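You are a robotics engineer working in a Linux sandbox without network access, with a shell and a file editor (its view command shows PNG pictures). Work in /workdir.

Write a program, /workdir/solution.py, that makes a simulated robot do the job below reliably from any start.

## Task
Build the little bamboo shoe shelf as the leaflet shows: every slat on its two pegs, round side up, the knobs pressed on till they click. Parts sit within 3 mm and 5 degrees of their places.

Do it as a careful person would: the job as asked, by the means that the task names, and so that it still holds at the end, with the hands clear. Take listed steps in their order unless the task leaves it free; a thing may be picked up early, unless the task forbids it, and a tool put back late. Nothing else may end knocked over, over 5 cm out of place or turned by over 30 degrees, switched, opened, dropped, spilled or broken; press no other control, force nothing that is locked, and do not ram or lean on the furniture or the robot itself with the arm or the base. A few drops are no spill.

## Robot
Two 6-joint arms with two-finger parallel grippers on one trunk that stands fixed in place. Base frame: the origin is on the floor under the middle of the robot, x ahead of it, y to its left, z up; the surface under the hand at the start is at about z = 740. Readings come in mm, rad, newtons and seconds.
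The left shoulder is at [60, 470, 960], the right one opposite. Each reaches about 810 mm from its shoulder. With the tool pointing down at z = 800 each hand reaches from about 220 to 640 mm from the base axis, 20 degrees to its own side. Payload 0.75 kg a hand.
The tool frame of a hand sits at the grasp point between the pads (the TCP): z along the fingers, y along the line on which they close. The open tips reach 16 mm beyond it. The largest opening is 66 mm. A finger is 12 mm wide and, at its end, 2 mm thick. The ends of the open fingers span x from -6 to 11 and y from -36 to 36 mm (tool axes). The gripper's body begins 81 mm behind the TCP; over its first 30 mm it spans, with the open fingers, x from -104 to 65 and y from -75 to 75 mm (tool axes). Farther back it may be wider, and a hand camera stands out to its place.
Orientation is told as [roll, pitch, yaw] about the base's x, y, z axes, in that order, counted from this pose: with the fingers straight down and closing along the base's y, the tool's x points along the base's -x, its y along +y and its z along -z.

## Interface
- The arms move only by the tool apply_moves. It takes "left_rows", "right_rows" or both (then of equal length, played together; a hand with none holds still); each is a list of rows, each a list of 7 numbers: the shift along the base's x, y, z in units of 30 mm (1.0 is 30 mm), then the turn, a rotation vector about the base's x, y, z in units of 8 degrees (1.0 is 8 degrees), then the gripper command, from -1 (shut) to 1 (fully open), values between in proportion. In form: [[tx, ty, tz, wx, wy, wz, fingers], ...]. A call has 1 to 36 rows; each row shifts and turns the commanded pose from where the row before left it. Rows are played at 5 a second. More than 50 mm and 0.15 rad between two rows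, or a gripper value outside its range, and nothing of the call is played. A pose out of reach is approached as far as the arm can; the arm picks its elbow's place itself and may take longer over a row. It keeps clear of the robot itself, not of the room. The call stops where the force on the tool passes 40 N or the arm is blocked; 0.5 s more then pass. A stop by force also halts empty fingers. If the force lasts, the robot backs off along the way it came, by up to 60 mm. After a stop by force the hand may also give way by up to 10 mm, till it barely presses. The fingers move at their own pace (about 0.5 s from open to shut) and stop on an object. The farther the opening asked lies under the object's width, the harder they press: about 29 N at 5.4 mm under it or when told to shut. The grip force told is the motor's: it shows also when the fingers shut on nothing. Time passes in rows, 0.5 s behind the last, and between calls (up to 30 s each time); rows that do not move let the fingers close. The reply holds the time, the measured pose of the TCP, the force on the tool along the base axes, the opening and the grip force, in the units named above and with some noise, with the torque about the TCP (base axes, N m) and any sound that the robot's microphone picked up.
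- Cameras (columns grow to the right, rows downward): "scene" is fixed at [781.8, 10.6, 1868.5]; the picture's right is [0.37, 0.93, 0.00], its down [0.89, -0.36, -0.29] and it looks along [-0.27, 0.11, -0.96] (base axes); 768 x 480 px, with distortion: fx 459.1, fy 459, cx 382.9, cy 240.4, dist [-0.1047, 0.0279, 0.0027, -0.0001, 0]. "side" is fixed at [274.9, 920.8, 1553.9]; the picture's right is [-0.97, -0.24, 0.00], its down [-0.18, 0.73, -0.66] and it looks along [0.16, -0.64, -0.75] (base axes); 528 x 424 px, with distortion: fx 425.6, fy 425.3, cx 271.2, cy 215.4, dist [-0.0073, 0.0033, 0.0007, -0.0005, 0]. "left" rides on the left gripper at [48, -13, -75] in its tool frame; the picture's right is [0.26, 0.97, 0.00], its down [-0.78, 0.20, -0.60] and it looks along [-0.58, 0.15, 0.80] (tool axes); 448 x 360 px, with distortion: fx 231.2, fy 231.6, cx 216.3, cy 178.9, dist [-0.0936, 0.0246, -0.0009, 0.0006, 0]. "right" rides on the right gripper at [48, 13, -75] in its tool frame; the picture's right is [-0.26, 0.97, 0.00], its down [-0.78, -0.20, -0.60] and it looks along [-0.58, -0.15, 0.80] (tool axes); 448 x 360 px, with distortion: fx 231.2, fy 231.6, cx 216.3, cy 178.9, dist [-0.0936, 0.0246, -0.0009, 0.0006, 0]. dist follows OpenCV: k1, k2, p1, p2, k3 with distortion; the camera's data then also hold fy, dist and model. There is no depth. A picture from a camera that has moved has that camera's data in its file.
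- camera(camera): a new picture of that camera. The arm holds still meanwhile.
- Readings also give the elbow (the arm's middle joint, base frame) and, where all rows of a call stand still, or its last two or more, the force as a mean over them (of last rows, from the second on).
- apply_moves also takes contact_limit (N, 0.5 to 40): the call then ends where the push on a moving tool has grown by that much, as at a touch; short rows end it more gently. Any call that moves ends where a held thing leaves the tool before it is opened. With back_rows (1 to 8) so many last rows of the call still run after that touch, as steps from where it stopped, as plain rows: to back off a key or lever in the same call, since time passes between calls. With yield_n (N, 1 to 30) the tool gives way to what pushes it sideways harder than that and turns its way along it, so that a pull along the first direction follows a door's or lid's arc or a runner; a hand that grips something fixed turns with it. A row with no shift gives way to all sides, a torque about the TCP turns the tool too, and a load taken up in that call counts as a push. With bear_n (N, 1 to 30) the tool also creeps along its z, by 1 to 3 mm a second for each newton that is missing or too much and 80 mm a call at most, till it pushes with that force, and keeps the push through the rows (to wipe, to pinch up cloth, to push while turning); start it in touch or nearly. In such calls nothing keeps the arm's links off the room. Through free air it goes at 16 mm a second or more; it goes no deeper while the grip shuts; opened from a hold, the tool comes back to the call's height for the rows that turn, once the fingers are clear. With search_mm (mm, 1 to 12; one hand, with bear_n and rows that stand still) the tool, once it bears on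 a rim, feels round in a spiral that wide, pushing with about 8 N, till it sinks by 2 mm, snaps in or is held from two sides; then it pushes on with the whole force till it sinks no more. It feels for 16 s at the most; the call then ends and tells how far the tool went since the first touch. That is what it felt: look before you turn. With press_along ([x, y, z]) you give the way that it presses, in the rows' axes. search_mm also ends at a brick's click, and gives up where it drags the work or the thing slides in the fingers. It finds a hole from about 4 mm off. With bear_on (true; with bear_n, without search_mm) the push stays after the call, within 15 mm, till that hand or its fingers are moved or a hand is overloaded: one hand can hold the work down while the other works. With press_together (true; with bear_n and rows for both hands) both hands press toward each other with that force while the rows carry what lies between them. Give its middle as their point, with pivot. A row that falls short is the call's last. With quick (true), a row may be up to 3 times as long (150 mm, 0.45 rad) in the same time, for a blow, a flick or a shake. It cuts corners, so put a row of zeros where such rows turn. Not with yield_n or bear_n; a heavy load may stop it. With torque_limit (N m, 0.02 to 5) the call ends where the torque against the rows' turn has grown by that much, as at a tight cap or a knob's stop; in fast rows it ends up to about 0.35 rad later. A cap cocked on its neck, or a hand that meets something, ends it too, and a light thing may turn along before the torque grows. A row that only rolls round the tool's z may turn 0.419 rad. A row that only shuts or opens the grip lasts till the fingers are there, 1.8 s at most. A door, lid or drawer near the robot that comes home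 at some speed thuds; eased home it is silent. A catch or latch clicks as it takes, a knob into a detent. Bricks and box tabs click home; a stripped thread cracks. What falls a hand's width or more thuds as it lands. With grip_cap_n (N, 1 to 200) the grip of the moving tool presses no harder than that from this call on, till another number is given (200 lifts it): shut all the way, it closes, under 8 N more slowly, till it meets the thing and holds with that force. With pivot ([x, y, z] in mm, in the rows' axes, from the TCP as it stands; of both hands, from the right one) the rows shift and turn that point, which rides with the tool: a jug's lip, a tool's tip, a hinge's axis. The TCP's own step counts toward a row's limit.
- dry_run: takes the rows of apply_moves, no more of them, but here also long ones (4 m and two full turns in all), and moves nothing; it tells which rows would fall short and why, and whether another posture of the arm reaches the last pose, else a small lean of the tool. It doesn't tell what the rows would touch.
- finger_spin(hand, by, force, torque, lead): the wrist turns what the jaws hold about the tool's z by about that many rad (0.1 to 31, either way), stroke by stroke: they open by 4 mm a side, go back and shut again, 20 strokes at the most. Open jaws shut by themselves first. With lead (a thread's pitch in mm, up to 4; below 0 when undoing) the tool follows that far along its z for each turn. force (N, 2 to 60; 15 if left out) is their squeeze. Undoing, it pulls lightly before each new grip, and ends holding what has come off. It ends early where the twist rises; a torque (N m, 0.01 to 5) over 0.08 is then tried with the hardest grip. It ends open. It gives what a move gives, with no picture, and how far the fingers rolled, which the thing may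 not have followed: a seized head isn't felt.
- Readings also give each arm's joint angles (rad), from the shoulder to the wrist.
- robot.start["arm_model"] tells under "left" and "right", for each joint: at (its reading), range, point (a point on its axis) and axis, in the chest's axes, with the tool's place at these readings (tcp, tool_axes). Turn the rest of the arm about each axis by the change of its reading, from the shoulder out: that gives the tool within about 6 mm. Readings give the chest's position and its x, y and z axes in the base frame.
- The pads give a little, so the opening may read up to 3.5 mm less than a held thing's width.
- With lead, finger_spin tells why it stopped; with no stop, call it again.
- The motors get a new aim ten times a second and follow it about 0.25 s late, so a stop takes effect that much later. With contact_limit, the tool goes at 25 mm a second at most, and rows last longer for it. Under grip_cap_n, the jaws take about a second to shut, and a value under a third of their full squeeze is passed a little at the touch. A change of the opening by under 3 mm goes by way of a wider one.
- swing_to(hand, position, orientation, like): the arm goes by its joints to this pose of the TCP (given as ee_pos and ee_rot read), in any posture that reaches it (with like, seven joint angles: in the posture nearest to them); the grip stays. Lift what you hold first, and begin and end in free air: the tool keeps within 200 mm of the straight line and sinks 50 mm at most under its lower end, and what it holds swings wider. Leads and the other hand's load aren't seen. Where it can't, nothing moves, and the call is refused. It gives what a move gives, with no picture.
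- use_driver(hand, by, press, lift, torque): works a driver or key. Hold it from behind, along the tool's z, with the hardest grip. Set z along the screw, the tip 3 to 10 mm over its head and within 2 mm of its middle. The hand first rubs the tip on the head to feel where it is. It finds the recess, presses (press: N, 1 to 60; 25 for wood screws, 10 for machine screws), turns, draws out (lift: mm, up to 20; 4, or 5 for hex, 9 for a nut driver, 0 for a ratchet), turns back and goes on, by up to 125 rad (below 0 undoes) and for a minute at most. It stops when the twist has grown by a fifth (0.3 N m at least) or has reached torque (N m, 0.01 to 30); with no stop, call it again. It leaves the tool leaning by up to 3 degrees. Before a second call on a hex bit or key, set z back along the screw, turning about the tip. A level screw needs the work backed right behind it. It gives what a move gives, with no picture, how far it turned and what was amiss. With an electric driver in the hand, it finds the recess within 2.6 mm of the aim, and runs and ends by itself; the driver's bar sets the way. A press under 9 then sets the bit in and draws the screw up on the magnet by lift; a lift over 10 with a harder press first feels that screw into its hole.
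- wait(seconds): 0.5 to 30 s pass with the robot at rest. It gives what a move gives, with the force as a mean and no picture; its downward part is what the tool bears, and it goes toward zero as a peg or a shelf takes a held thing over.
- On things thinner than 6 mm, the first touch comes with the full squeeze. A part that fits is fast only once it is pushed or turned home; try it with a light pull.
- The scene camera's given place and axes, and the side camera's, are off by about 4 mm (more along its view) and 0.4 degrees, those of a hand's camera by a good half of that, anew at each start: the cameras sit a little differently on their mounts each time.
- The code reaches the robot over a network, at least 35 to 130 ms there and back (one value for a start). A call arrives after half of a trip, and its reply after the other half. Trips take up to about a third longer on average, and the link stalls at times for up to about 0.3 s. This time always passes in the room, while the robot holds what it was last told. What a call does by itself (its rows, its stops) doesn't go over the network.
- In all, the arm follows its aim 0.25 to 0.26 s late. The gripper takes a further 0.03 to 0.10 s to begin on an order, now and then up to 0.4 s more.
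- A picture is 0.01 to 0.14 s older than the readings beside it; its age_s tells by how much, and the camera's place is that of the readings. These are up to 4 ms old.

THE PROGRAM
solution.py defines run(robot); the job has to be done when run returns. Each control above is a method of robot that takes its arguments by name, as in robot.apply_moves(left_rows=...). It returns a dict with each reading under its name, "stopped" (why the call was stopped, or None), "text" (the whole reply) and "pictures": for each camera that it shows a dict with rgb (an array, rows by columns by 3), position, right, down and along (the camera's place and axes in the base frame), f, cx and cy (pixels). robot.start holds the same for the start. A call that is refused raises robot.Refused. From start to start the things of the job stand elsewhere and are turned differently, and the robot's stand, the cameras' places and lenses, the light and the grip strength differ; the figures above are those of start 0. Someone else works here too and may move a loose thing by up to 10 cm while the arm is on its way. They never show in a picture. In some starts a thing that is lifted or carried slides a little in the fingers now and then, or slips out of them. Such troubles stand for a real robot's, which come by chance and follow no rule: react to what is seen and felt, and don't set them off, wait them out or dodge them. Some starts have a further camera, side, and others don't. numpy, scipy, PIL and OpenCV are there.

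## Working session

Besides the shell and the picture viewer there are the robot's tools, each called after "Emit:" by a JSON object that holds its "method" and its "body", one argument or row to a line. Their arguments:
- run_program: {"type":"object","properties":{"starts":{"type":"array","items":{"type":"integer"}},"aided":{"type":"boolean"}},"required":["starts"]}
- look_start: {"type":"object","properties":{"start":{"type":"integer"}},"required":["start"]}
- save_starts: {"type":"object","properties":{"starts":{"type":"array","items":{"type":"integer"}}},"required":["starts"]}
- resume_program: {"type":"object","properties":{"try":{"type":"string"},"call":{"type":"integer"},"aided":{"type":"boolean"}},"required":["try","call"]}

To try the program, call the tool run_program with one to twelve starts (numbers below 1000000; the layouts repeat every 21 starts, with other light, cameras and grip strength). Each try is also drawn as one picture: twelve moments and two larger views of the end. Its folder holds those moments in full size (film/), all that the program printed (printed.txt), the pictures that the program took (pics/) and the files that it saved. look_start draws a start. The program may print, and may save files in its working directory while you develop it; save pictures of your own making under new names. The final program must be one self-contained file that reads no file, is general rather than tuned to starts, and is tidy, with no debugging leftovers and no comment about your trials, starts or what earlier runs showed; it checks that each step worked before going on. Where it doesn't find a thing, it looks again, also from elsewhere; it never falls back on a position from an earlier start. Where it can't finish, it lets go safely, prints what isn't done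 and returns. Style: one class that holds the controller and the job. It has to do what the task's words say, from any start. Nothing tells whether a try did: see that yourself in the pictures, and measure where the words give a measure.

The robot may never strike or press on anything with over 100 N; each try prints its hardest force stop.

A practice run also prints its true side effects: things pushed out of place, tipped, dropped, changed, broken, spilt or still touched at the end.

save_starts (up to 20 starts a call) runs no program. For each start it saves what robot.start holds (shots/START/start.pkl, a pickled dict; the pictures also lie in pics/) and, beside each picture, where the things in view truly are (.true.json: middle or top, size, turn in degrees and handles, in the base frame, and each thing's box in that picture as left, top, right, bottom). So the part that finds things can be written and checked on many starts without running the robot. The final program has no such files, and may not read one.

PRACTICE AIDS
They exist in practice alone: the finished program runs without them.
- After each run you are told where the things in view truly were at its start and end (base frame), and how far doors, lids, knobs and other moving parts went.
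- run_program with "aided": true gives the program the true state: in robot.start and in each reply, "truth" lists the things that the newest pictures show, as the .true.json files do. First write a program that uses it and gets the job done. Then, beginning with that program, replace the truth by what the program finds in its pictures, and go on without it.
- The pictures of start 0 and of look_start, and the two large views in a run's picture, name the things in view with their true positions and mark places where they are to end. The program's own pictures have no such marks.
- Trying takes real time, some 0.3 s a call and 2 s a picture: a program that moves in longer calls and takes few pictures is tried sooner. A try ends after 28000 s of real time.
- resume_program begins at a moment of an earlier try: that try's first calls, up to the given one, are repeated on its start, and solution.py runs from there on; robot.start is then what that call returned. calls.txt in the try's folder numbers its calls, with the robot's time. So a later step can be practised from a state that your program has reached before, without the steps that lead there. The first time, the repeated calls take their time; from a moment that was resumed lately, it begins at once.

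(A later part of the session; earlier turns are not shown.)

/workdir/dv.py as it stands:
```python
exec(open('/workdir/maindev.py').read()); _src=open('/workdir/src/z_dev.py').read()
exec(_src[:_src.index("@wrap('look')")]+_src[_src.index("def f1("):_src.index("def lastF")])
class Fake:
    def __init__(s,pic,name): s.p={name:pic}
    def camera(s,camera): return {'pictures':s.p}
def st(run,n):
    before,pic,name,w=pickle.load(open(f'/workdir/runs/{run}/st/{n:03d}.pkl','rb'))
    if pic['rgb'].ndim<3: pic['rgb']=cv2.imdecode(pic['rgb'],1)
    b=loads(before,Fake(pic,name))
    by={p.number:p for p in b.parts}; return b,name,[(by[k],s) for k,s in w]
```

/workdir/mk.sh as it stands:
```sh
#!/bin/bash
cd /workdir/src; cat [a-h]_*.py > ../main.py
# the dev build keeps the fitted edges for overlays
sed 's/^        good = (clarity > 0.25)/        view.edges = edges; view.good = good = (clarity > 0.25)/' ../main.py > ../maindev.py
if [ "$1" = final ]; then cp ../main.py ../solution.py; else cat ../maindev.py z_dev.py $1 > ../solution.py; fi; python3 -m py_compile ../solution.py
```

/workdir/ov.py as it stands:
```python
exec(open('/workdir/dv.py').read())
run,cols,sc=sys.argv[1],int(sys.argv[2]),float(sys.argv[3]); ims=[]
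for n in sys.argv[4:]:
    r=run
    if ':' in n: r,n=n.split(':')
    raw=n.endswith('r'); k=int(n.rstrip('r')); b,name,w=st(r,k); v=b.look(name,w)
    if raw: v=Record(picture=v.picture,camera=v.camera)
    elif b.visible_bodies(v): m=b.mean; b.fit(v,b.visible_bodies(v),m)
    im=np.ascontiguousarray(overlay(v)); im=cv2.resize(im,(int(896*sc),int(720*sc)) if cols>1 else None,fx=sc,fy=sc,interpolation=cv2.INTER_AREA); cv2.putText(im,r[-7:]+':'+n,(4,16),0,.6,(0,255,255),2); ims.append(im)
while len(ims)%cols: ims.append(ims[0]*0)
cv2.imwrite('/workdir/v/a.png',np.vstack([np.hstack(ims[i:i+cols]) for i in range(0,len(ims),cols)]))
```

```bash
cd /workdir && grep -E 'PICK|PUT|TROUBLE|SURVEY' runs/026_start93/dev.txt | cut -c1-130 | head -32; n=$(grep -n -m1 "won't go" runs/026_start93/dev.txt | cut -d: -f1); head -$n runs/026_start93/dev.txt | tac | awk '{print} /^PICK/{exit}' | tac | cut -c1-150 | head -48; head -$n runs/026_start93/dev.txt | tac | awk '{print} /^PICK/{exit}' | tac | grep SEAT
```

```text
SURVEY 4 []
PICK c24 slat35 at [355 384 740] left cost 0.0 tcp [-26 0 18] tilt 0 skew 0 rough 0 aside 0.0 t81
PUT c32 slat35 frame[0 -50 36] cost 0.0
PICK c48 slat31 at [351 437 740] left cost 0.0 tcp [-26 0 18] tilt 0 skew 0 rough 0 aside 0.0 t147
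PUT c59 slat31 frame[0 0 36] cost 0.0
PICK c75 slat38 at [394 -18 740] left cost 0.3 tcp [-30 0 19] tilt 12 skew 0 rough 0 aside 0.0 t209
PUT c85 slat38 frame[0 50 36] cost 0.0
PICK c101 slat32 at [363 -258 740] right cost 8.5 tcp [-53 0 19] tilt 40 skew 0 rough 0 aside 0.0 t282
PUT c112 slat32 frame[0 -100 36] cost 6.4
PICK c128 slat39 at [719 482 740] left cost 9.5 tcp [-17 0 15] tilt -36 skew -44 rough 1 aside 0.0 t383
PUT c140 slat39 frame[0 100 36] cost 0.0
TROUBLE 223 a slat won't go into its place
SURVEY 226 [('slat39', '[129 758 1113 -102 39]')]
PUT c226 slat39 frame[0 100 36] cost 0.0
TROUBLE 304 a slat won't go into its place
SURVEY 307 [('slat39', '[125 744 1109 -102 45]')]
PUT c307 slat39 frame[0 100 36] cost 50.0
TROUBLE 394 a slat won't go into its place
SURVEY 398 [('slat39', '[128 755 1104 -101 30]')]
PUT c398 slat39 frame[0 100 36] cost 0.0
TROUBLE 473 a slat won't go into its place
SURVEY 482 [('slat39', '[711 497 740 34 0]')]
PICK c482 slat33 at [336 -196 740] right cost 5.3 tcp [-26 0 18] tilt 0 skew 0 rough 0 aside 0.0 t1498
PUT c490 slat33 table[392 -20 0] cost 5.4
PICK c499 slat33 at [393 -20 740] left cost 0.3 tcp [-30 0 19] tilt 12 skew 0 rough 0 aside 0.0 t1536
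PUT c512 slat33 frame[0 100 36] cost 0.0
SURVEY 530 []
PICK c530 slat40 at [319 -140 740] right cost 6.8 tcp [-26 0 18] tilt 0 skew 0 rough 0 aside 0.0 t1624
PUT c540 slat40 table[392 -20 0] cost 6.8
PICK c549 knob43 at [504 -202 740] right cost 5.0 tcp [4 0 22] tilt 0 skew 0 rough 0 aside 0.0 t1675
PUT c561 knob43 table[242 -35 0] cost 5.0
PICK c570 knob44 at [538 -269 740] right cost 5.5 tcp [4 0 22] tilt 0 skew 0 rough 0 aside 0.0 t1730
PICK c128 slat39 at [719 482 740] left cost 9.5 tcp [-17 0 15] tilt -36 skew -44 rough 1 aside 0.0 t383
   travel right c128-130 q[-1.35 -0.30 1.75 0.00 1.69 0.00] left [-4.7 5.9 -25.3][0.3 1.0 0.1]
   travel left c130-132 q[-0.09 0.90 1.15 0.67 0.70 2.05] left [6.6 1.6 14.4][0.7 -3.2 0.2]
  look#42 c133 left agree 0.99 n3 slat39:0.99/0.85/133 0.1s
   sight moved [0.8 -0.1 -0.1][-0.0 0.0 -0.0]
    to c134 [26.2 12.1 -12.7][0.6 -3.3 0.2] left [-0.1 -2.2 0.6][0.0 -0.2 -0.7] F[-17 1 5]
  look#43 c135 left agree 0.98 n3 slat39:0.98/0.81/165 0.1s
   sight moved [0.2 0.0 -0.0][-0.0 -0.0 -0.0]
    ease c135-136 [2.0 -0.6 -3.1]>[0.3 1.4 -1.2][0.2 0.0 0.0]
    to c137 [8.1 6.5 -14.2][0.2 0.0 0.0] left [-0.3 1.6 -1.0][0.0 0.1 0.3] F[-20 0 4]
   opening 0 c138 -> 22.1 20.1
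    to c139 [0.0 0.0 32.3][0.0 0.0 0.0] left [0.1 -0.9 4.3][-0.1 -0.3 0.3] F[20 -2 -8]
  look#44 c140 left agree 1.00 n3 slat39:0.83/0.55/225 0.5s
   load moved [-3.2 -0.1 -2.0][-1.1 -1.2 0.7] open 22.1
PUT c140 slat39 frame[0 100 36] cost 0.0
   travel left c140-142 q[-0.38 0.77 1.31 -0.18 1.71 -0.30] left [-1.1 -2.4 -10.9][-2.4 -3.3 -0.5]
  look#45 c143 left agree 0.85 n8 frame23:0.90/0.70/167 slat39:0.79/0.46/224 0.5s
   load moved [0.1 0.1 0.1][-0.0 -0.1 -0.1] open 22.1
    to c144 [-1.9 -2.9 -26.3][-2.4 -3.4 -0.4] left [-1.1 0.7 -1.4][0.4 0.7 0.1] F[15 -6 -4]
  look#46 c145 left agree 0.77 n7 frame23:0.83/0.66/214 slat39:0.83/0.52/223 finger-13:0.44/0.39/52 1.3s
   load moved [0.0 -0.0 -0.0][-0.1 -0.0 -0.1] open 22.1
    ease c145-149 [-0.8 1.1 -9.6]>[1.0 -2.2 1.0][-0.2 -0.9 -0.7][-0.8 0.7 1.6][0.3 0.1 -0.5][0.2 -0.1 -0.3]
  look#47 c150 left agree 0.71 n7 frame23:0.76/0.64/220 slat39:0.82/0.54/224 finger-13:0.33/0.31/52 1.8s
   load moved [0.0 -0.0 0.0][-0.1 -0.1 -0.2] open 22.1
    to c151 [0.5 0.2 -9.5][0.0 -0.1 -0.4] left [0.6 -0.6 -4.8][0.0 -0.1 0.1] F[-6 2 11]
   SEAT off [-0.7 0.4 9.9 -0.7 0.7 10.2] F[7 -3 7]
  look#48 c153 left agree 0.74 n7 frame23:0.76/0.67/214 slat39:0.85/0.55/218 finger-13:0.32/0.30/53 1.7s
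   load moved [-0.2 -0.0 -0.2][0.2 -0.7 -0.2] open 21.9
    to c154 [0.0 0.0 9.6][0.0 0.0 0.0] left [1.3 -1.7 1.1][-0.4 -0.4 0.2] F[3 -1 -6]
  look#49 c155 left agree 0.75 n7 frame23:0.80/0.67/215 slat39:0.85/0.54/220 finger-13:0.42/0.37/53 1.5s
   load moved [0.1 -0.0 0.1][-0.0 -0.1 -0.1] open 21.9
    ease c155-157 [2.2 -2.5 -4.4]>[2.3 -0.3 2.1][0.4 0.2 -1.4][-0.1 -0.0 0.2]
  look#50 c158 left agree 0.74 n7 frame23:0.81/0.70/219 slat39:0.84/0.55/219 finger-13:0.38/0.36/53 0.8s
   load moved [0.0 -0.0 0.1][-0.0 -0.1 -0.1] open 21.9
    to c159 [0.3 0.3 -10.2][-0.2 0.1 0.2] left [1.5 0.6 -3.5][0.2 -0.2 -0.1] F[3 -1 10]
    to c160 [1.5 0.6 -9.8][0.2 -0.2 -0.1] left [0.2 0.7 -5.7][0.3 -0.4 0.2] F[-16 6 19]
   SEAT off [-0.6 -1.0 3.9 -0.6 -0.7 5.0] F[5 -3 8]
  look#51 c162 left agree 0.70 n7 frame23:0.72/0.64/210 slat39:0.81/0.52/235 finger-13:0.21/0.23/48 1.4s
   load moved [2.3 -0.0 -1.2][0.1 2.9 -0.6] open 21.9
    to c163 [0.0 0.0 17.7][0.0 0.0 0.0] left [0.5 -0.9 1.2][-0.4 -0.2 -0.2] F[6 -3 -6]
  look#52 c164 left agree 0.80 n7 frame23:0.83/0.71/211 slat39:0.80/0.48/234 finger-13:0.35/0.30/48 0.6s
   load moved [0.0 -0.0 -0.1][-0.1 -0.1 -0.1] open 21.9
    ease c164-168 [2.2 -0.9 -9.0]>[1.8 -0.8 0.6][2.2 -0.8 0.8][1.1 0.1 0.3][-0.9 0.4 0.3][0.0 -0.0 -0.1]
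  look#53 c169 left agree 0.74 n7 frame23:0.80/0.70/215 slat39:0.81/0.51/235 finger-13:0.42/0.37/48 0.8s
   load moved [0.0 -0.0 -0.1][0.0 -0.1 0.0] open 21.9
    ease c169-172 [-1.2 0.5 0.3]>[0.3 -1.5 0.8][0.8 1.1 -1.1][-0.4 0.1 -1.0][0.1 0.1 -0.0]
  look#54 c173 left agree 0.73 n7 frame23:0.78/0.67/218 slat39:0.80/0.51/235 finger-13:0.42/0.38/48 1.2s
   load moved [0.0 -0.0 -0.1][0.0 -0.1 0.0] open 21.9
   SEAT off [-0.7 0.4 9.9 -0.7 0.7 10.2] F[7 -3 7]
   SEAT off [-0.6 -1.0 3.9 -0.6 -0.7 5.0] F[5 -3 8]
   SEAT off [-1.0 -0.1 9.6 -1.0 0.1 10.1] F[-7 3 6]
   SEAT off [0.1 1.2 9.9 0.1 1.4 9.9] F[5 -2 8]
   SEAT off [-1.2 -0.1 6.7 -1.2 -0.4 6.9] F[8 -3 9]
   SEAT off [0.6 -1.0 9.7 0.6 -0.7 10.2] F[-4 1 6]
   SEAT off [-1.2 1.1 9.2 -1.2 1.2 9.9] F[4 -2 4]
   SEAT off [-1.4 -1.8 6.0 -1.4 -2.1 6.3] F[-1 -0 5]
```

```bash
cd /workdir && n=$(grep -n -m1 "won't go" runs/026_start99/dev.txt | cut -d: -f1); head -$n runs/026_start99/dev.txt | tac | awk '{print} /^PICK/{exit}' | tac | grep -E 'PICK|PUT|SEAT|look#' | cut -c1-130 | head -22; tail -n +$n runs/026_start99/dev.txt | grep -E 'PICK|PUT|SEAT' | head -5 | cut -c1-130; for d in runs/02[246]*; do awk -v d=$d '/^PUT/{if(c>2)printf "%s:%s:%d ",substr(d,6),p,c; c=0; p=$2} /SEAT/{c++} END{if(c>2)printf "%s:%s:%d ",substr(d,6),p,c}' $d/dev.txt; done
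```

```text
PICK c133 slat31 at [435 186 740] left cost 6.8 tcp [-53 0 19] tilt 40 skew 0 rough 0 aside 0.0 t378
  look#43 c138 left agree 0.97 n12 slat31:0.97/0.87/116 0.1s
  look#44 c140 left agree 0.97 n11 slat31:0.95/0.81/137 0.1s
  look#45 c145 left agree 0.96 n9 slat31:0.81/0.66/102 0.5s
PUT c145 slat31 frame[0 0 36] cost 5.3
  look#46 c147 left agree 0.82 n10 frame23:0.72/0.52/243 slat31:0.88/0.69/101 1.0s
  look#47 c149 left agree 0.78 n10 frame23:0.66/0.43/206 slat31:0.83/0.62/88 1.2s
  look#48 c154 left agree 0.74 n9 frame23:0.73/0.49/195 slat31:0.88/0.70/82 slat32:0.52/0.60/85 1.1s
   SEAT off [0.3 0.4 10.0 0.3 0.8 10.0] F[-6 13 3]
  look#49 c157 left agree 0.73 n9 frame23:0.70/0.48/214 slat31:0.88/0.72/85 slat32:0.47/0.58/80 1.3s
  look#50 c159 left agree 0.80 n10 frame23:0.76/0.47/196 slat31:0.85/0.63/87 1.3s
  look#51 c164 left agree 0.77 n9 frame23:0.76/0.52/195 slat31:0.87/0.70/87 slat32:0.53/0.59/90 0.8s
  look#52 c168 left agree 0.79 n9 frame23:0.79/0.55/189 slat31:0.86/0.69/88 slat32:0.55/0.61/88 0.7s
   SEAT off [0.8 0.4 9.6 0.8 0.4 10.1] F[-8 20 2]
  look#53 c171 left agree 0.74 n9 frame23:0.65/0.43/215 slat31:0.85/0.72/82 slat32:0.52/0.56/77 0.9s
  look#54 c173 left agree 0.81 n10 frame23:0.76/0.50/199 slat31:0.88/0.63/90 1.0s
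  look#55 c175 left agree 0.78 n9 frame23:0.72/0.47/201 slat31:0.88/0.65/90 1.1s
   SEAT off [-0.1 -1.4 9.0 -0.1 -1.6 10.2] F[7 -20 5]
  look#56 c178 left agree 0.74 n9 frame23:0.69/0.47/217 slat31:0.87/0.70/86 slat32:0.52/0.55/73 1.0s
  look#57 c180 left agree 0.80 n9 frame23:0.74/0.51/203 slat31:0.86/0.63/92 1.0s
  look#58 c184 left agree 0.79 n9 frame23:0.79/0.52/182 slat31:0.85/0.67/87 1.0s
   SEAT off [1.3 0.1 10.3 1.3 0.1 10.3] F[-1 -2 3]
PUT c233 slat31 table[294 -5 -90] cost 5.2
   SEAT off [-0.3 -0.8 -0.4 -0.6 -0.8 0.1] F[-3 2 6]
PICK c243 slat38 at [393 -279 740] right cost 0.2 tcp [-41 0 18] tilt 0 skew 0 rough 0 aside 0.0 t727
PUT c254 slat38 frame[0 0 36] cost 0.6
   SEAT off [0.1 0.0 -0.1 0.1 0.3 0.6] F[7 8 7]
022_start59:c136:6 022_start59:c304:3 024_start69:c593:5 024_start77:c146:3 026_start101:c206:6 026_start92:c146:3 026_start93:c140:8 026_start93:c226:8 026_start93:c307:8 026_start93:c398:8 026_start99:c145:8 026_start99:c639:3 
```

```bash
cd /workdir && export OMP_NUM_THREADS=1 && python3 ov.py 026_start93 2 0.95 44 47 026_start99:46 026_start99:48
```

```text
(no output)
```

View /workdir/v/a.png

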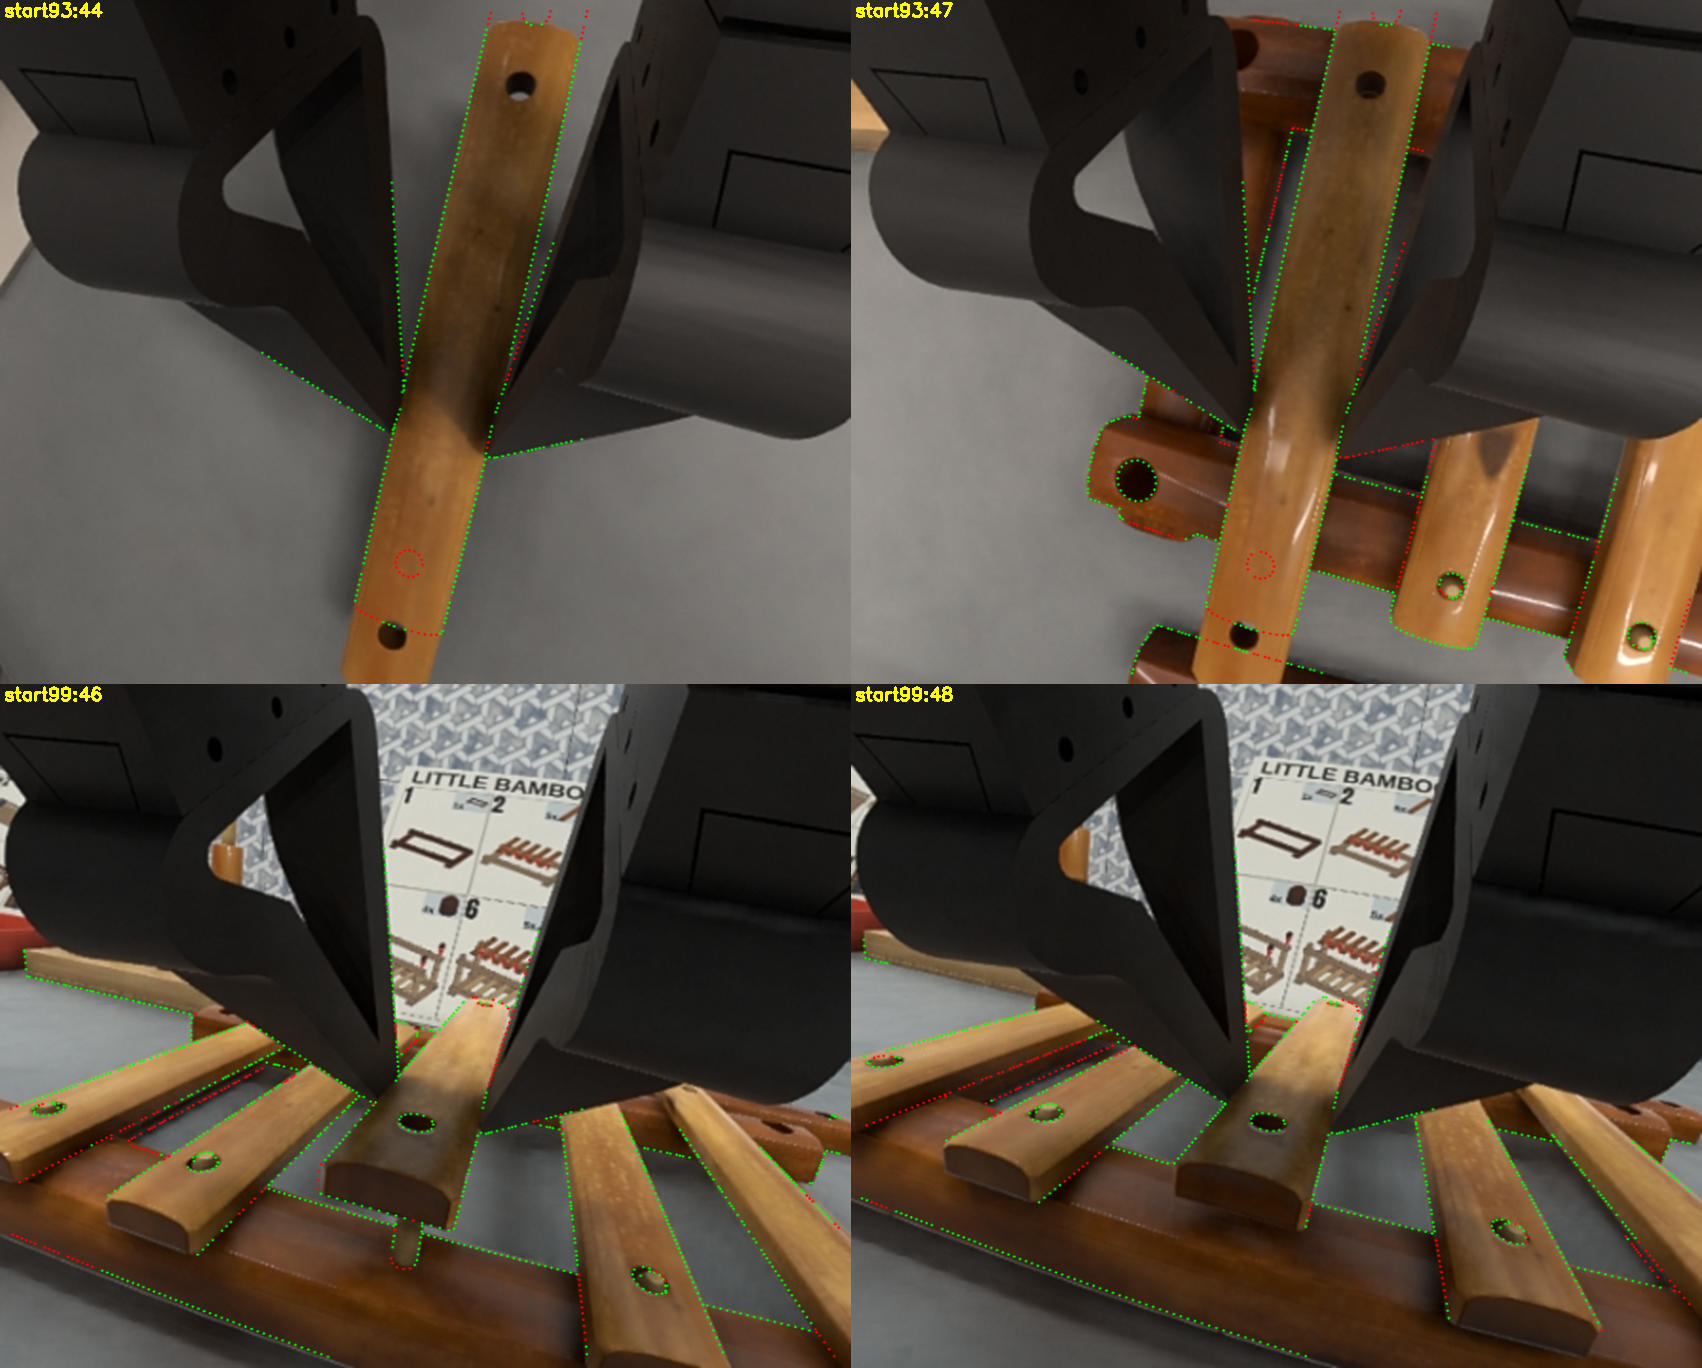

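```bash
cd /workdir && ./mk.sh final && cmp solution.py final_025.py && echo same && wc -l src/*.py solution.py && cat src/c_state.py
```

```text
same
   323 src/a_geometry.py
   244 src/b_vision.py
   359 src/c_state.py
   102 src/d_motion.py
   159 src/e_survey.py
   293 src/f_plan.py
   475 src/g_job.py
    13 src/x1.py
     2 src/x2.py
    15 src/x3.py
    10 src/x4.py
    12 src/x5.py
    16 src/x6.py
   132 src/z_dev.py
  1955 solution.py
  4110 total
# ---------------------------------------------------------------- the builder

def doubt(along=0.0, across=None, up=None, roll=0.0, pitch=None, yaw=None):
    """Standard deviations of a pose; those left out repeat the first of their three."""
    return np.array([along, along if across is None else across, along if up is None else up,
                     roll, roll if pitch is None else pitch, roll if yaw is None else yaw])


ON_TABLE = doubt(4, up=0.15, roll=0.002, yaw=0.04)
ASTRAY = doubt(4, up=5, roll=0.07)
JOSTLE = doubt(0.7, up=0.05, roll=0.0005, yaw=0.004)
# How far seated parts may move at a touch, and the play that they have on what bears them.
SWAY = {"post": doubt(roll=0.016, yaw=0), "rail": doubt(4, up=0.05, yaw=0.03), "knob": doubt(4, up=0),
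        "slat": doubt(4, up=0, yaw=0.06)}
PLAY = {"post": 5.0, "rail": 0.6, "knob": 0.3, "slat": 0.4}
# How far a held part may have slid and swung between the pads, and how far it swings when it meets something.
IN_HAND = {kind: doubt(slide, 0.4, roll=0.015, pitch=swing)
           for kind, slide, swing in (("slat", 7, 0.1), ("rail", 4, 0.05), ("post", 3, 0.05), ("knob", 2, 0.02))}
SWING = {"slat": 0.004, "rail": 0.012, "post": 0.03, "knob": 0.01}
ARM_WANDER = doubt(0.5, roll=0.002)
MOST_MOVES, MOST_SETBACKS, MOST_LEEWAY = 110, 24, 4.5


class Trouble(Exception):
    """A step did not work out; the job goes on from what is then seen."""


class ShelfBuilder:
    def __init__(self, robot):
        self.robot = robot
        self.models, self.grasps = models(), {kind: grasp_table(kind) for kind in WIDTH}
        self.mean, self.cov, self.random = np.zeros(0), np.zeros((0, 0)), np.random.default_rng(0)
        self.cameras = {name: self.new_camera(picture, camera_pose(picture), doubt(3, roll=0.005))
                        for name, picture in robot.start["pictures"].items() if name in ("scene", "side")}
        self.arms = [self.new_arm("left", 1), self.new_arm("right", -1)]
        counts = {"frame": 1, "holder": 1, "post": 4, "rail": 2, "slat": 10, "knob": 4}
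        self.parts = [self.new_body(kind, None, doubt()) for kind, count in counts.items() for _ in range(count)]
        self.frame, self.holder = self.parts[:2]
        self.steps = self.leaflet_steps()
        self.holder_seats = [self.new_seat("post", self.holder, shift(0, (k - 1.5) * HOLDER_PITCH, 7))
                             for k in range(4)]
        self.seats = sum(self.steps, self.holder_seats)
        for post, seat in zip(self.parts[2:], self.holder_seats):
            post.seat, seat.part = seat, post
        self.leaflets, self.keep_clear, self.clutter, self.table_front = [], [], None, None
        self.current, self.heard, self.phantoms, self.lookalikes, self.ready = self.frame, "", [], 0, False

    def new_arm(self, name, side):
        start, chain = self.robot.start, self.robot.start["arm_model"][name]
        tool = self.read_tool(start, name)
        shoulder = shift(*np.add(start["chest position"], chain["point"][1]).round())
        angles = joint_angles(inv(shoulder) @ tool)
        arm = Record(name=name, side=side, shoulder=shoulder, angles=angles, command=tool, way=np.zeros(6),
                     opening=start[name + "_opening"], asked=FULL_OPENING, parked=False,
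                     load=None, picked_at=None, aim=None, offset=self.new_unknowns([0.04] * 6),
                     flex=self.new_unknowns([0, 0.005, 0.006, 0.012, 0.012, 0]),
                     base=self.new_unknowns(doubt(2, roll=0.004)), wander=self.new_unknowns(ARM_WANDER))
        mount = inv(tool) @ camera_pose(start["pictures"][name])
        self.cameras[name] = self.new_camera(start["pictures"][name], mount, doubt(2.5, roll=0.005), arm)
        arm.fingers = [self.new_body(kind, shift(y=way * arm.opening / 2), doubt(0.5, roll=0.003), arm)
                       for kind, way in (("finger-", -1), ("finger+", 1))]
        return arm

    def new_camera(self, picture, pose, spread, arm=None):
        """Besides its pose, a camera has an unknown swell (pixels) of each material's outline."""
        camera, glare = self.new_body("camera", pose, spread, arm), np.mean(picture["rgb"] > 250)
        camera.swell = self.new_unknowns((0.12 + 2 * glare) * (np.arange(len(COLOURS)) != TABLE))
        return camera

    def new_body(self, kind, pose, spread, arm=None):
        """Anything with a pose: in the base frame or, if an arm bears it, in that arm's tool frame."""
        return Record(kind=kind, shape=self.models.get(kind), home=pose, slot=self.new_unknowns(spread), arm=arm,
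                      number=len(self.mean), seat=None, lost=pose is None, strayed=False, sighted=False,
                      setbacks=0, moves=0, leeway=0.0, regrets={})

    @staticmethod
    def new_seat(kind, base, place, anchors=()):
        """A part's place on the frame or holder; anchors are the (seat, point) pairs that it goes onto."""
        return Record(kind=kind, base=base, place=place, anchors=anchors, part=None, name=(base.kind, *place[:3, 3]))

    def leaflet_steps(self):
        frame, rows = self.frame, np.arange(-2, 3) * PEG_PITCH
        shoulder = FRAME_TOP - POST_FOOT + POST_SHOULDER
        tip, peg = (0, 0, POST_LENGTH), RAIL_TOP + PEG_LENGTH
        lower = [self.new_seat("slat", frame, shift(0, y, FRAME_TOP)) for y in rows]
        posts = [self.new_seat("post", frame, shift(x, y, FRAME_TOP - POST_FOOT))
                 for x in (RAIL_X, -RAIL_X) for y in (-HOLE_Y, HOLE_Y)]
        rails = [self.new_seat("rail", frame, shift(pair[0].place[0, 3], 0, shoulder), [(post, tip) for post in pair])
                 for pair in (posts[:2], posts[2:])]
        knobs = [self.new_seat("knob", frame, shift(*post.place[:2, 3], shoulder + RAIL_TOP), [(post, tip)])
                 for post in posts]
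        upper = [self.new_seat("slat", frame, shift(0, y, shoulder + RAIL_TOP), [(rail, (0, y, peg)) for rail in rails])
                 for y in rows]
        return [lower, posts, rails, knobs, upper]

    # ------------------------------------------------------------ what is known

    def new_unknowns(self, spread):
        slot = slice(len(self.mean), len(self.mean) + len(spread))
        self.mean, self.cov = np.pad(self.mean, (0, len(spread))), np.pad(self.cov, (0, len(spread)))
        self.cov[slot, slot] = np.diag(np.square(spread))
        return slot

    def true_links(self, arm, angles):
        bent = angles + self.mean[arm.offset] + self.mean[arm.flex] * gravity_torques(angles)
        shoulder = nudge(arm.shoulder, self.mean[arm.base])
        return [shoulder @ frame for frame in links(bent)]

    def tool(self, arm):
        return nudge(self.true_links(arm, arm.angles)[-1], self.mean[arm.wander])

    def angles_for(self, arm, tool):
        """The joint readings at which the tool truly has this pose."""
        wander = nudge(np.eye(4), -self.mean[arm.wander])
        tool = np.array(tool)
        tool[..., :3, :3], tool[..., :3, 3] = wander[:3, :3] @ tool[..., :3, :3], tool[..., :3, 3] + wander[:3, 3]
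        angles = joint_angles(inv(nudge(arm.shoulder, self.mean[arm.base])) @ tool) - self.mean[arm.offset]
        return angles - self.mean[arm.flex] * gravity_torques(angles - self.mean[arm.flex] * gravity_torques(angles))

    def own_pose(self, body):
        return nudge(body.home, self.mean[body.slot])

    def pose(self, body):
        return self.tool(body.arm) @ self.own_pose(body) if body.arm else self.own_pose(body)

    def tool_twist(self, arm):
        frames, twist = self.true_links(arm, arm.angles), np.zeros((6, len(self.mean)))
        axes = np.array(joint_axes(frames))
        joints = np.c_[np.cross([frame[:3, 3] for frame in frames[:6]], axes), axes].T
        twist[:, arm.offset], twist[:, arm.flex] = joints, joints * gravity_torques(arm.angles)
        twist[:, arm.base], twist[:, arm.wander] = to_twist(arm.shoulder[:3, 3]), to_twist(frames[-1][:3, 3])
        return twist

    def twist(self, body):
        """How the body's pose in the base frame depends on the unknowns."""
        twist = self.tool_twist(body.arm) if body.arm else np.zeros((6, len(self.mean)))
        twist[:, body.slot] = to_twist(self.pose(body)[:3, 3], self.tool(body.arm)[:3, :3] if body.arm else np.eye(3))
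        return twist

    def set_pose(self, body, pose, spread, link=None):
        """Starts a body afresh; link tells how its error follows from the errors of the other unknowns."""
        link = np.zeros((6, len(self.mean))) if link is None else link
        shared = link @ self.cov
        self.cov[body.slot], self.cov[:, body.slot] = shared, shared.T
        self.cov[body.slot, body.slot] = shared @ link.T + np.diag(np.square(spread))
        body.home, body.lost, self.mean[body.slot] = pose, False, 0

    def family(self, body):
        return [body] + [seat.part for seat in self.seats if seat.base is body and seat.part]

    def loosen(self, body, spread):
        """Allows that a body has moved a little, together with all that sits on it."""
        effect, centre = np.zeros((len(self.mean), 6)), PAD if body.arm else self.own_pose(body)[:3, 3]
        for member in self.family(body):
            effect[member.slot] = solve(to_twist(self.own_pose(member)[:3, 3]), to_twist(centre))
        self.cov += (effect * np.square(spread)) @ effect.T

    def tie(self, seat, other, point, play):
        """Takes in that a point of another part is, but for some play, where the seat's part expects it."""
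        own = apply(inv(seat.place) @ (other.seat.place if other.seat else shift()), [point])[0]
        places = apply(self.pose(seat.part), [own])[0], apply(self.pose(other), [point])[0]
        rows = solve(to_twist(places[0]), self.twist(seat.part) - self.twist(other))[:2]
        gain = solve(rows @ self.cov @ rows.T + play ** 2 * np.eye(2), rows @ self.cov).T
        self.mean, self.cov = self.mean + gain @ (places[1] - places[0])[:2], self.cov - gain @ (rows @ self.cov)

    def sway(self, touched):
        """Allows that the posts under a seat have leant in their holes, taking along all that they bear."""
        seats = [seat for step in self.steps[1:] for seat in step
                 if seat.part and touched.anchors and seat.place[X, 3] * touched.place[X, 3] >= 0]
        for seat in seats:
            self.loosen(seat.part, SWAY[seat.kind])
        for seat in seats:
            for support, point in seat.anchors:
                if support.part:
                    self.tie(seat, support.part, point, PLAY[seat.kind])
            if not seat.anchors:
                self.tie(seat, self.frame, seat.place[:3, 3] + [0, 0, POST_LENGTH], PLAY[seat.kind])

    def put_in_seat(self, part, seat, pose=None):
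        pose = self.seat_pose(seat) if pose is None else pose
        play = doubt(0.7, up=0.3, roll=0.006, yaw=0.006)
        part.arm, part.seat, seat.part = None, seat, part
        self.set_pose(part, pose, play, solve(to_twist(pose[:3, 3]), self.twist(seat.base)))

    def unseat(self, part):
        if part.seat:
            part.seat.part, part.seat = None, None

    def lose(self, part):
        self.unseat(part)
        for member in self.family(part):
            member.lost, member.strayed, member.sighted = True, True, False

    def dismiss(self, part, pose):
        """Takes a part as lost; if it was never seen from close by, something else at this pose passed for it."""
        if not part.sighted:
            self.phantoms.append((part.kind, pose))
        self.lose(part)

    @staticmethod
    def on_table(part, pose):
        """Whether a part with this pose rests on the table in one of its usual ways."""
        return any(abs(pose[Z, 3] - TABLE_Z - rest[Z, 3]) < 2 and norm(pose[Z, :3] - rest[Z, :3]) < 0.045
                   for rest in rests(part.kind))

    def seat_pose(self, seat):
        """Where a part has to go, given how the parts that it rests on really stand."""
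        base = self.pose(seat.base)
        pose = base @ seat.place
        if seat.anchors and all(support.part for support, _ in seat.anchors):
            drawn = np.array([apply(base @ support.place, [point])[0] for support, point in seat.anchors])
            real = np.array([apply(self.pose(support.part), [point])[0] for support, point in seat.anchors])
            yaw = np.cross(unit(drawn[1] - drawn[0]), unit(real[1] - real[0]))[Z] if len(real) > 1 else 0
            pose = nudge(pose, [*(real - drawn).mean(0)[:2], 0, 0, 0, yaw])
        return pose

    # ------------------------------------------------------------ looking

    def take_picture(self, name):
        reply = self.robot.camera(camera=name)
        self.heard += reply.get("heard", "")
        picture, camera = reply["pictures"][name], self.cameras[name]
        image, palette = balanced(picture, self.pose(camera))
        return Record(picture=picture, camera=camera, image=image, palette=palette, gradients={})

    def visible_bodies(self, view):
        return [part for part in self.parts if not part.lost] + (view.camera.arm.fingers if view.camera.arm else [])

    def outlines(self, view, chosen, spacing=3):
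        """Outline points of the chosen bodies, with their places in the base frame."""
        numbers = [body.number for body in chosen]
        bodies = chosen + [body for body in self.visible_bodies(view) if body.number not in numbers]
        scene = [(body.shape, self.pose(body)) for body in bodies]
        return outline(view, self.pose(view.camera), scene, spacing, range(len(chosen)))

    def edge_points(self, edges, bodies):
        poses = np.array([self.pose(body) for body in bodies])[edges.owner]
        return apply(poses, edges.local[:, None])[:, 0]

    def fit(self, view, bodies, prior):
        """Moves the estimate from the prior till the bodies' outlines lie on the picture's edges.

        Returns the covariance that results and, for each body, how well the picture bears it out.
        """
        for stage in range(3):
            edges = self.outlines(view, bodies) if stage != 1 else edges
            if len(edges.owner) < 10:
                return self.cov, {}
            pixels, slopes = pixel_slopes(view, self.pose(view.camera), self.edge_points(edges, bodies), edges.normal)
            rows, camera_twist = np.zeros((len(pixels), len(prior))), self.twist(view.camera)
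            for index in np.unique(edges.owner):
                rows[edges.owner == index] = slopes[edges.owner == index] @ (self.twist(bodies[index]) - camera_twist)
            swell = np.eye(len(COLOURS))[edges.material] - np.eye(len(COLOURS))[edges.behind]
            rows[:, view.camera.swell] = swell
            pixels = pixels + (swell @ self.mean[view.camera.swell])[:, None] * edges.normal
            blur = np.maximum(1, edges.scale / 3)
            unsure = np.sqrt(np.abs(((rows @ self.cov) * rows).sum(1)))
            reach = np.clip(3 * unsure, 2.5 * blur, (12, 5, 2.5)[stage] * blur)
            offsets, clarity = edge_offsets(view, edges, pixels, reach)
            group = edges.owner * len(COLOURS) + edges.material
            trust = clarity / (0.35 ** 2 + 0.1 ** 2 * np.bincount(group)[group]) / blur ** 2
            step = np.zeros(len(prior))
            for softness in (1, 0.5, 0.3, 0.25, 0.25):
                weighted = rows.T * trust / (1 + np.square((offsets - rows @ step) / (softness * reach)))
                gain = np.eye(len(prior)) + self.cov @ (weighted @ rows)
                step = prior - self.mean + solve(gain, self.cov @ (weighted @ (offsets + rows @ (self.mean - prior))))
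            self.mean = self.mean + step
        misfit = (offsets - rows @ step) / blur
        good = (clarity > 0.25) & (np.abs(misfit) < 1.3)
        # In the score, small features such as holes and ends weigh more than long sides.
        feature, support = 3 * group + edges.direction, {}
        quality, weight = good * np.exp(-np.square(misfit)), (np.bincount(feature)[feature] + 8) ** -0.7
        for index in np.unique(edges.owner):
            mine = edges.owner == index
            if mine.sum() >= 10:
                support[bodies[index].number] = Record(share=good[mine].mean(), points=mine.sum(),
                                                       score=np.average(quality[mine], weights=weight[mine]))
        cov = solve(gain, self.cov)
        return (cov + cov.T) / 2, support

    def seek(self, view, bodies, widen=1.0):
        """Tries many poses of these bodies, moving as one against the camera, and adopts the best."""
        draws = self.random.standard_normal((900, 6)) * (np.arange(900) > 0)[:, None]
        for scale in widen * np.array([1.1, 0.45, 0.2]):
            edges = self.outlines(view, bodies, 6)
            if len(edges.owner) < 6:
                return
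            edges = pick_out(edges, slice(None, None, 1 + len(edges.owner) // 250))
            points, camera = self.edge_points(edges, bodies), self.pose(view.camera)
            twist = self.twist(bodies[np.bincount(edges.owner).argmax()]) - self.twist(view.camera)
            spread = twist @ self.cov @ twist.T + np.diag([1e-6] * 3 + [1e-12] * 3)
            guesses = scale * draws @ np.linalg.cholesky(spread).T
            moved = points + guesses[:, None, :3] + np.cross(guesses[:, None, 3:], points)
            pixels = project(view.picture, apply(inv(camera), moved))
            blur = int(np.clip(np.median(norm(pixels - pixels[0], axis=2)) / 4, 1, 5))
            best = guesses[edge_scores(view, edges, pixels, blur).argmax()]
            self.mean = self.mean + self.cov @ twist.T @ solve(spread, best)

    def look(self, name, watched=()):
        """Updates the estimate from a new picture and returns how well it bears out each body.

        Watched are (body, spread) pairs: a body that doesn't match is sought as far as its spread allows.
        """
        view = self.take_picture(name)
        bodies, prior = self.visible_bodies(view), self.mean
        standing = [body for body in bodies if not body.arm]
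        cov, support = self.fit(view, bodies, prior)
        for widen, enough in ((0, 0.83), (1.2, 0.75), (2, 0.7)):
            best = self.mean, cov, support
            if self.agreement(standing, support) > enough:
                break
            if widen:
                self.mean = prior
                self.seek(view, standing, widen)
            cov, support = self.fit(view, bodies, prior)
            if self.agreement(standing, support) < self.agreement(standing, best[2]):
                self.mean, cov, support = best
        for body, spread in watched:
            if body.number in support and support[body.number].score < 0.68:
                cov, support = self.seek_again(view, body, spread, prior, cov, support)
        view.support = support
        if self.agreement(standing, support) < 0.4:
            self.mean, view.support = prior, {}
            return view
        matched = [body for body in bodies if body.number in support and support[body.number].share > 0.4]
        self.cov = self.fit(view, matched, prior)[0] if len(matched) < len(support) and matched else cov
        return view

    def seek_again(self, view, body, spread, prior, cov, support):
        """Seeks one body more widely, a held one also lower down; the farther off, the better it has to match."""
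        mean, before, points = self.mean, self.cov, apply(self.own_pose(body), body.shape.balls[:, :3])
        self.cov = cov.copy()
        self.loosen(body, spread)
        best = Record(score=support[body.number].score, mean=None)
        for sag, widen in [(0, 0), (0, 0.4), (0, 1)] + ([(4, 0), (8, 0)] if body.arm else [(0, 1.5)]):
            self.mean = mean.copy()
            if sag:
                self.mean[body.slot][:3] -= sag * self.tool(body.arm)[Z, :3]
            if widen:
                self.seek(view, self.family(body), widen)
            new = self.fit(view, self.family(body), mean)[1].get(body.number)
            moved = norm(apply(self.own_pose(body), body.shape.balls[:, :3]) - points, axis=1).max()
            if new and new.share > 0.5 and new.score > 0.45 and new.score - min(0.06 + moved / 50, 0.2) > best.score:
                best = Record(score=new.score - min(0.05 + moved / 50, 0.19), mean=self.mean)
        self.mean, self.cov = mean if best.mean is None else best.mean, before
        if best.mean is None:
            return cov, support
        self.loosen(body, spread)
        return self.fit(view, self.visible_bodies(view), prior)

    @staticmethod
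    def agreement(bodies, support):
        seen = [support[body.number] for body in bodies if body.number in support]
        return np.average([s.share for s in seen], weights=[np.sqrt(s.points) for s in seen]) if seen else 1.0

    @staticmethod
    def confirmed(view, body, share=0.5):
        return body.number in view.support and view.support[body.number].share > share
```

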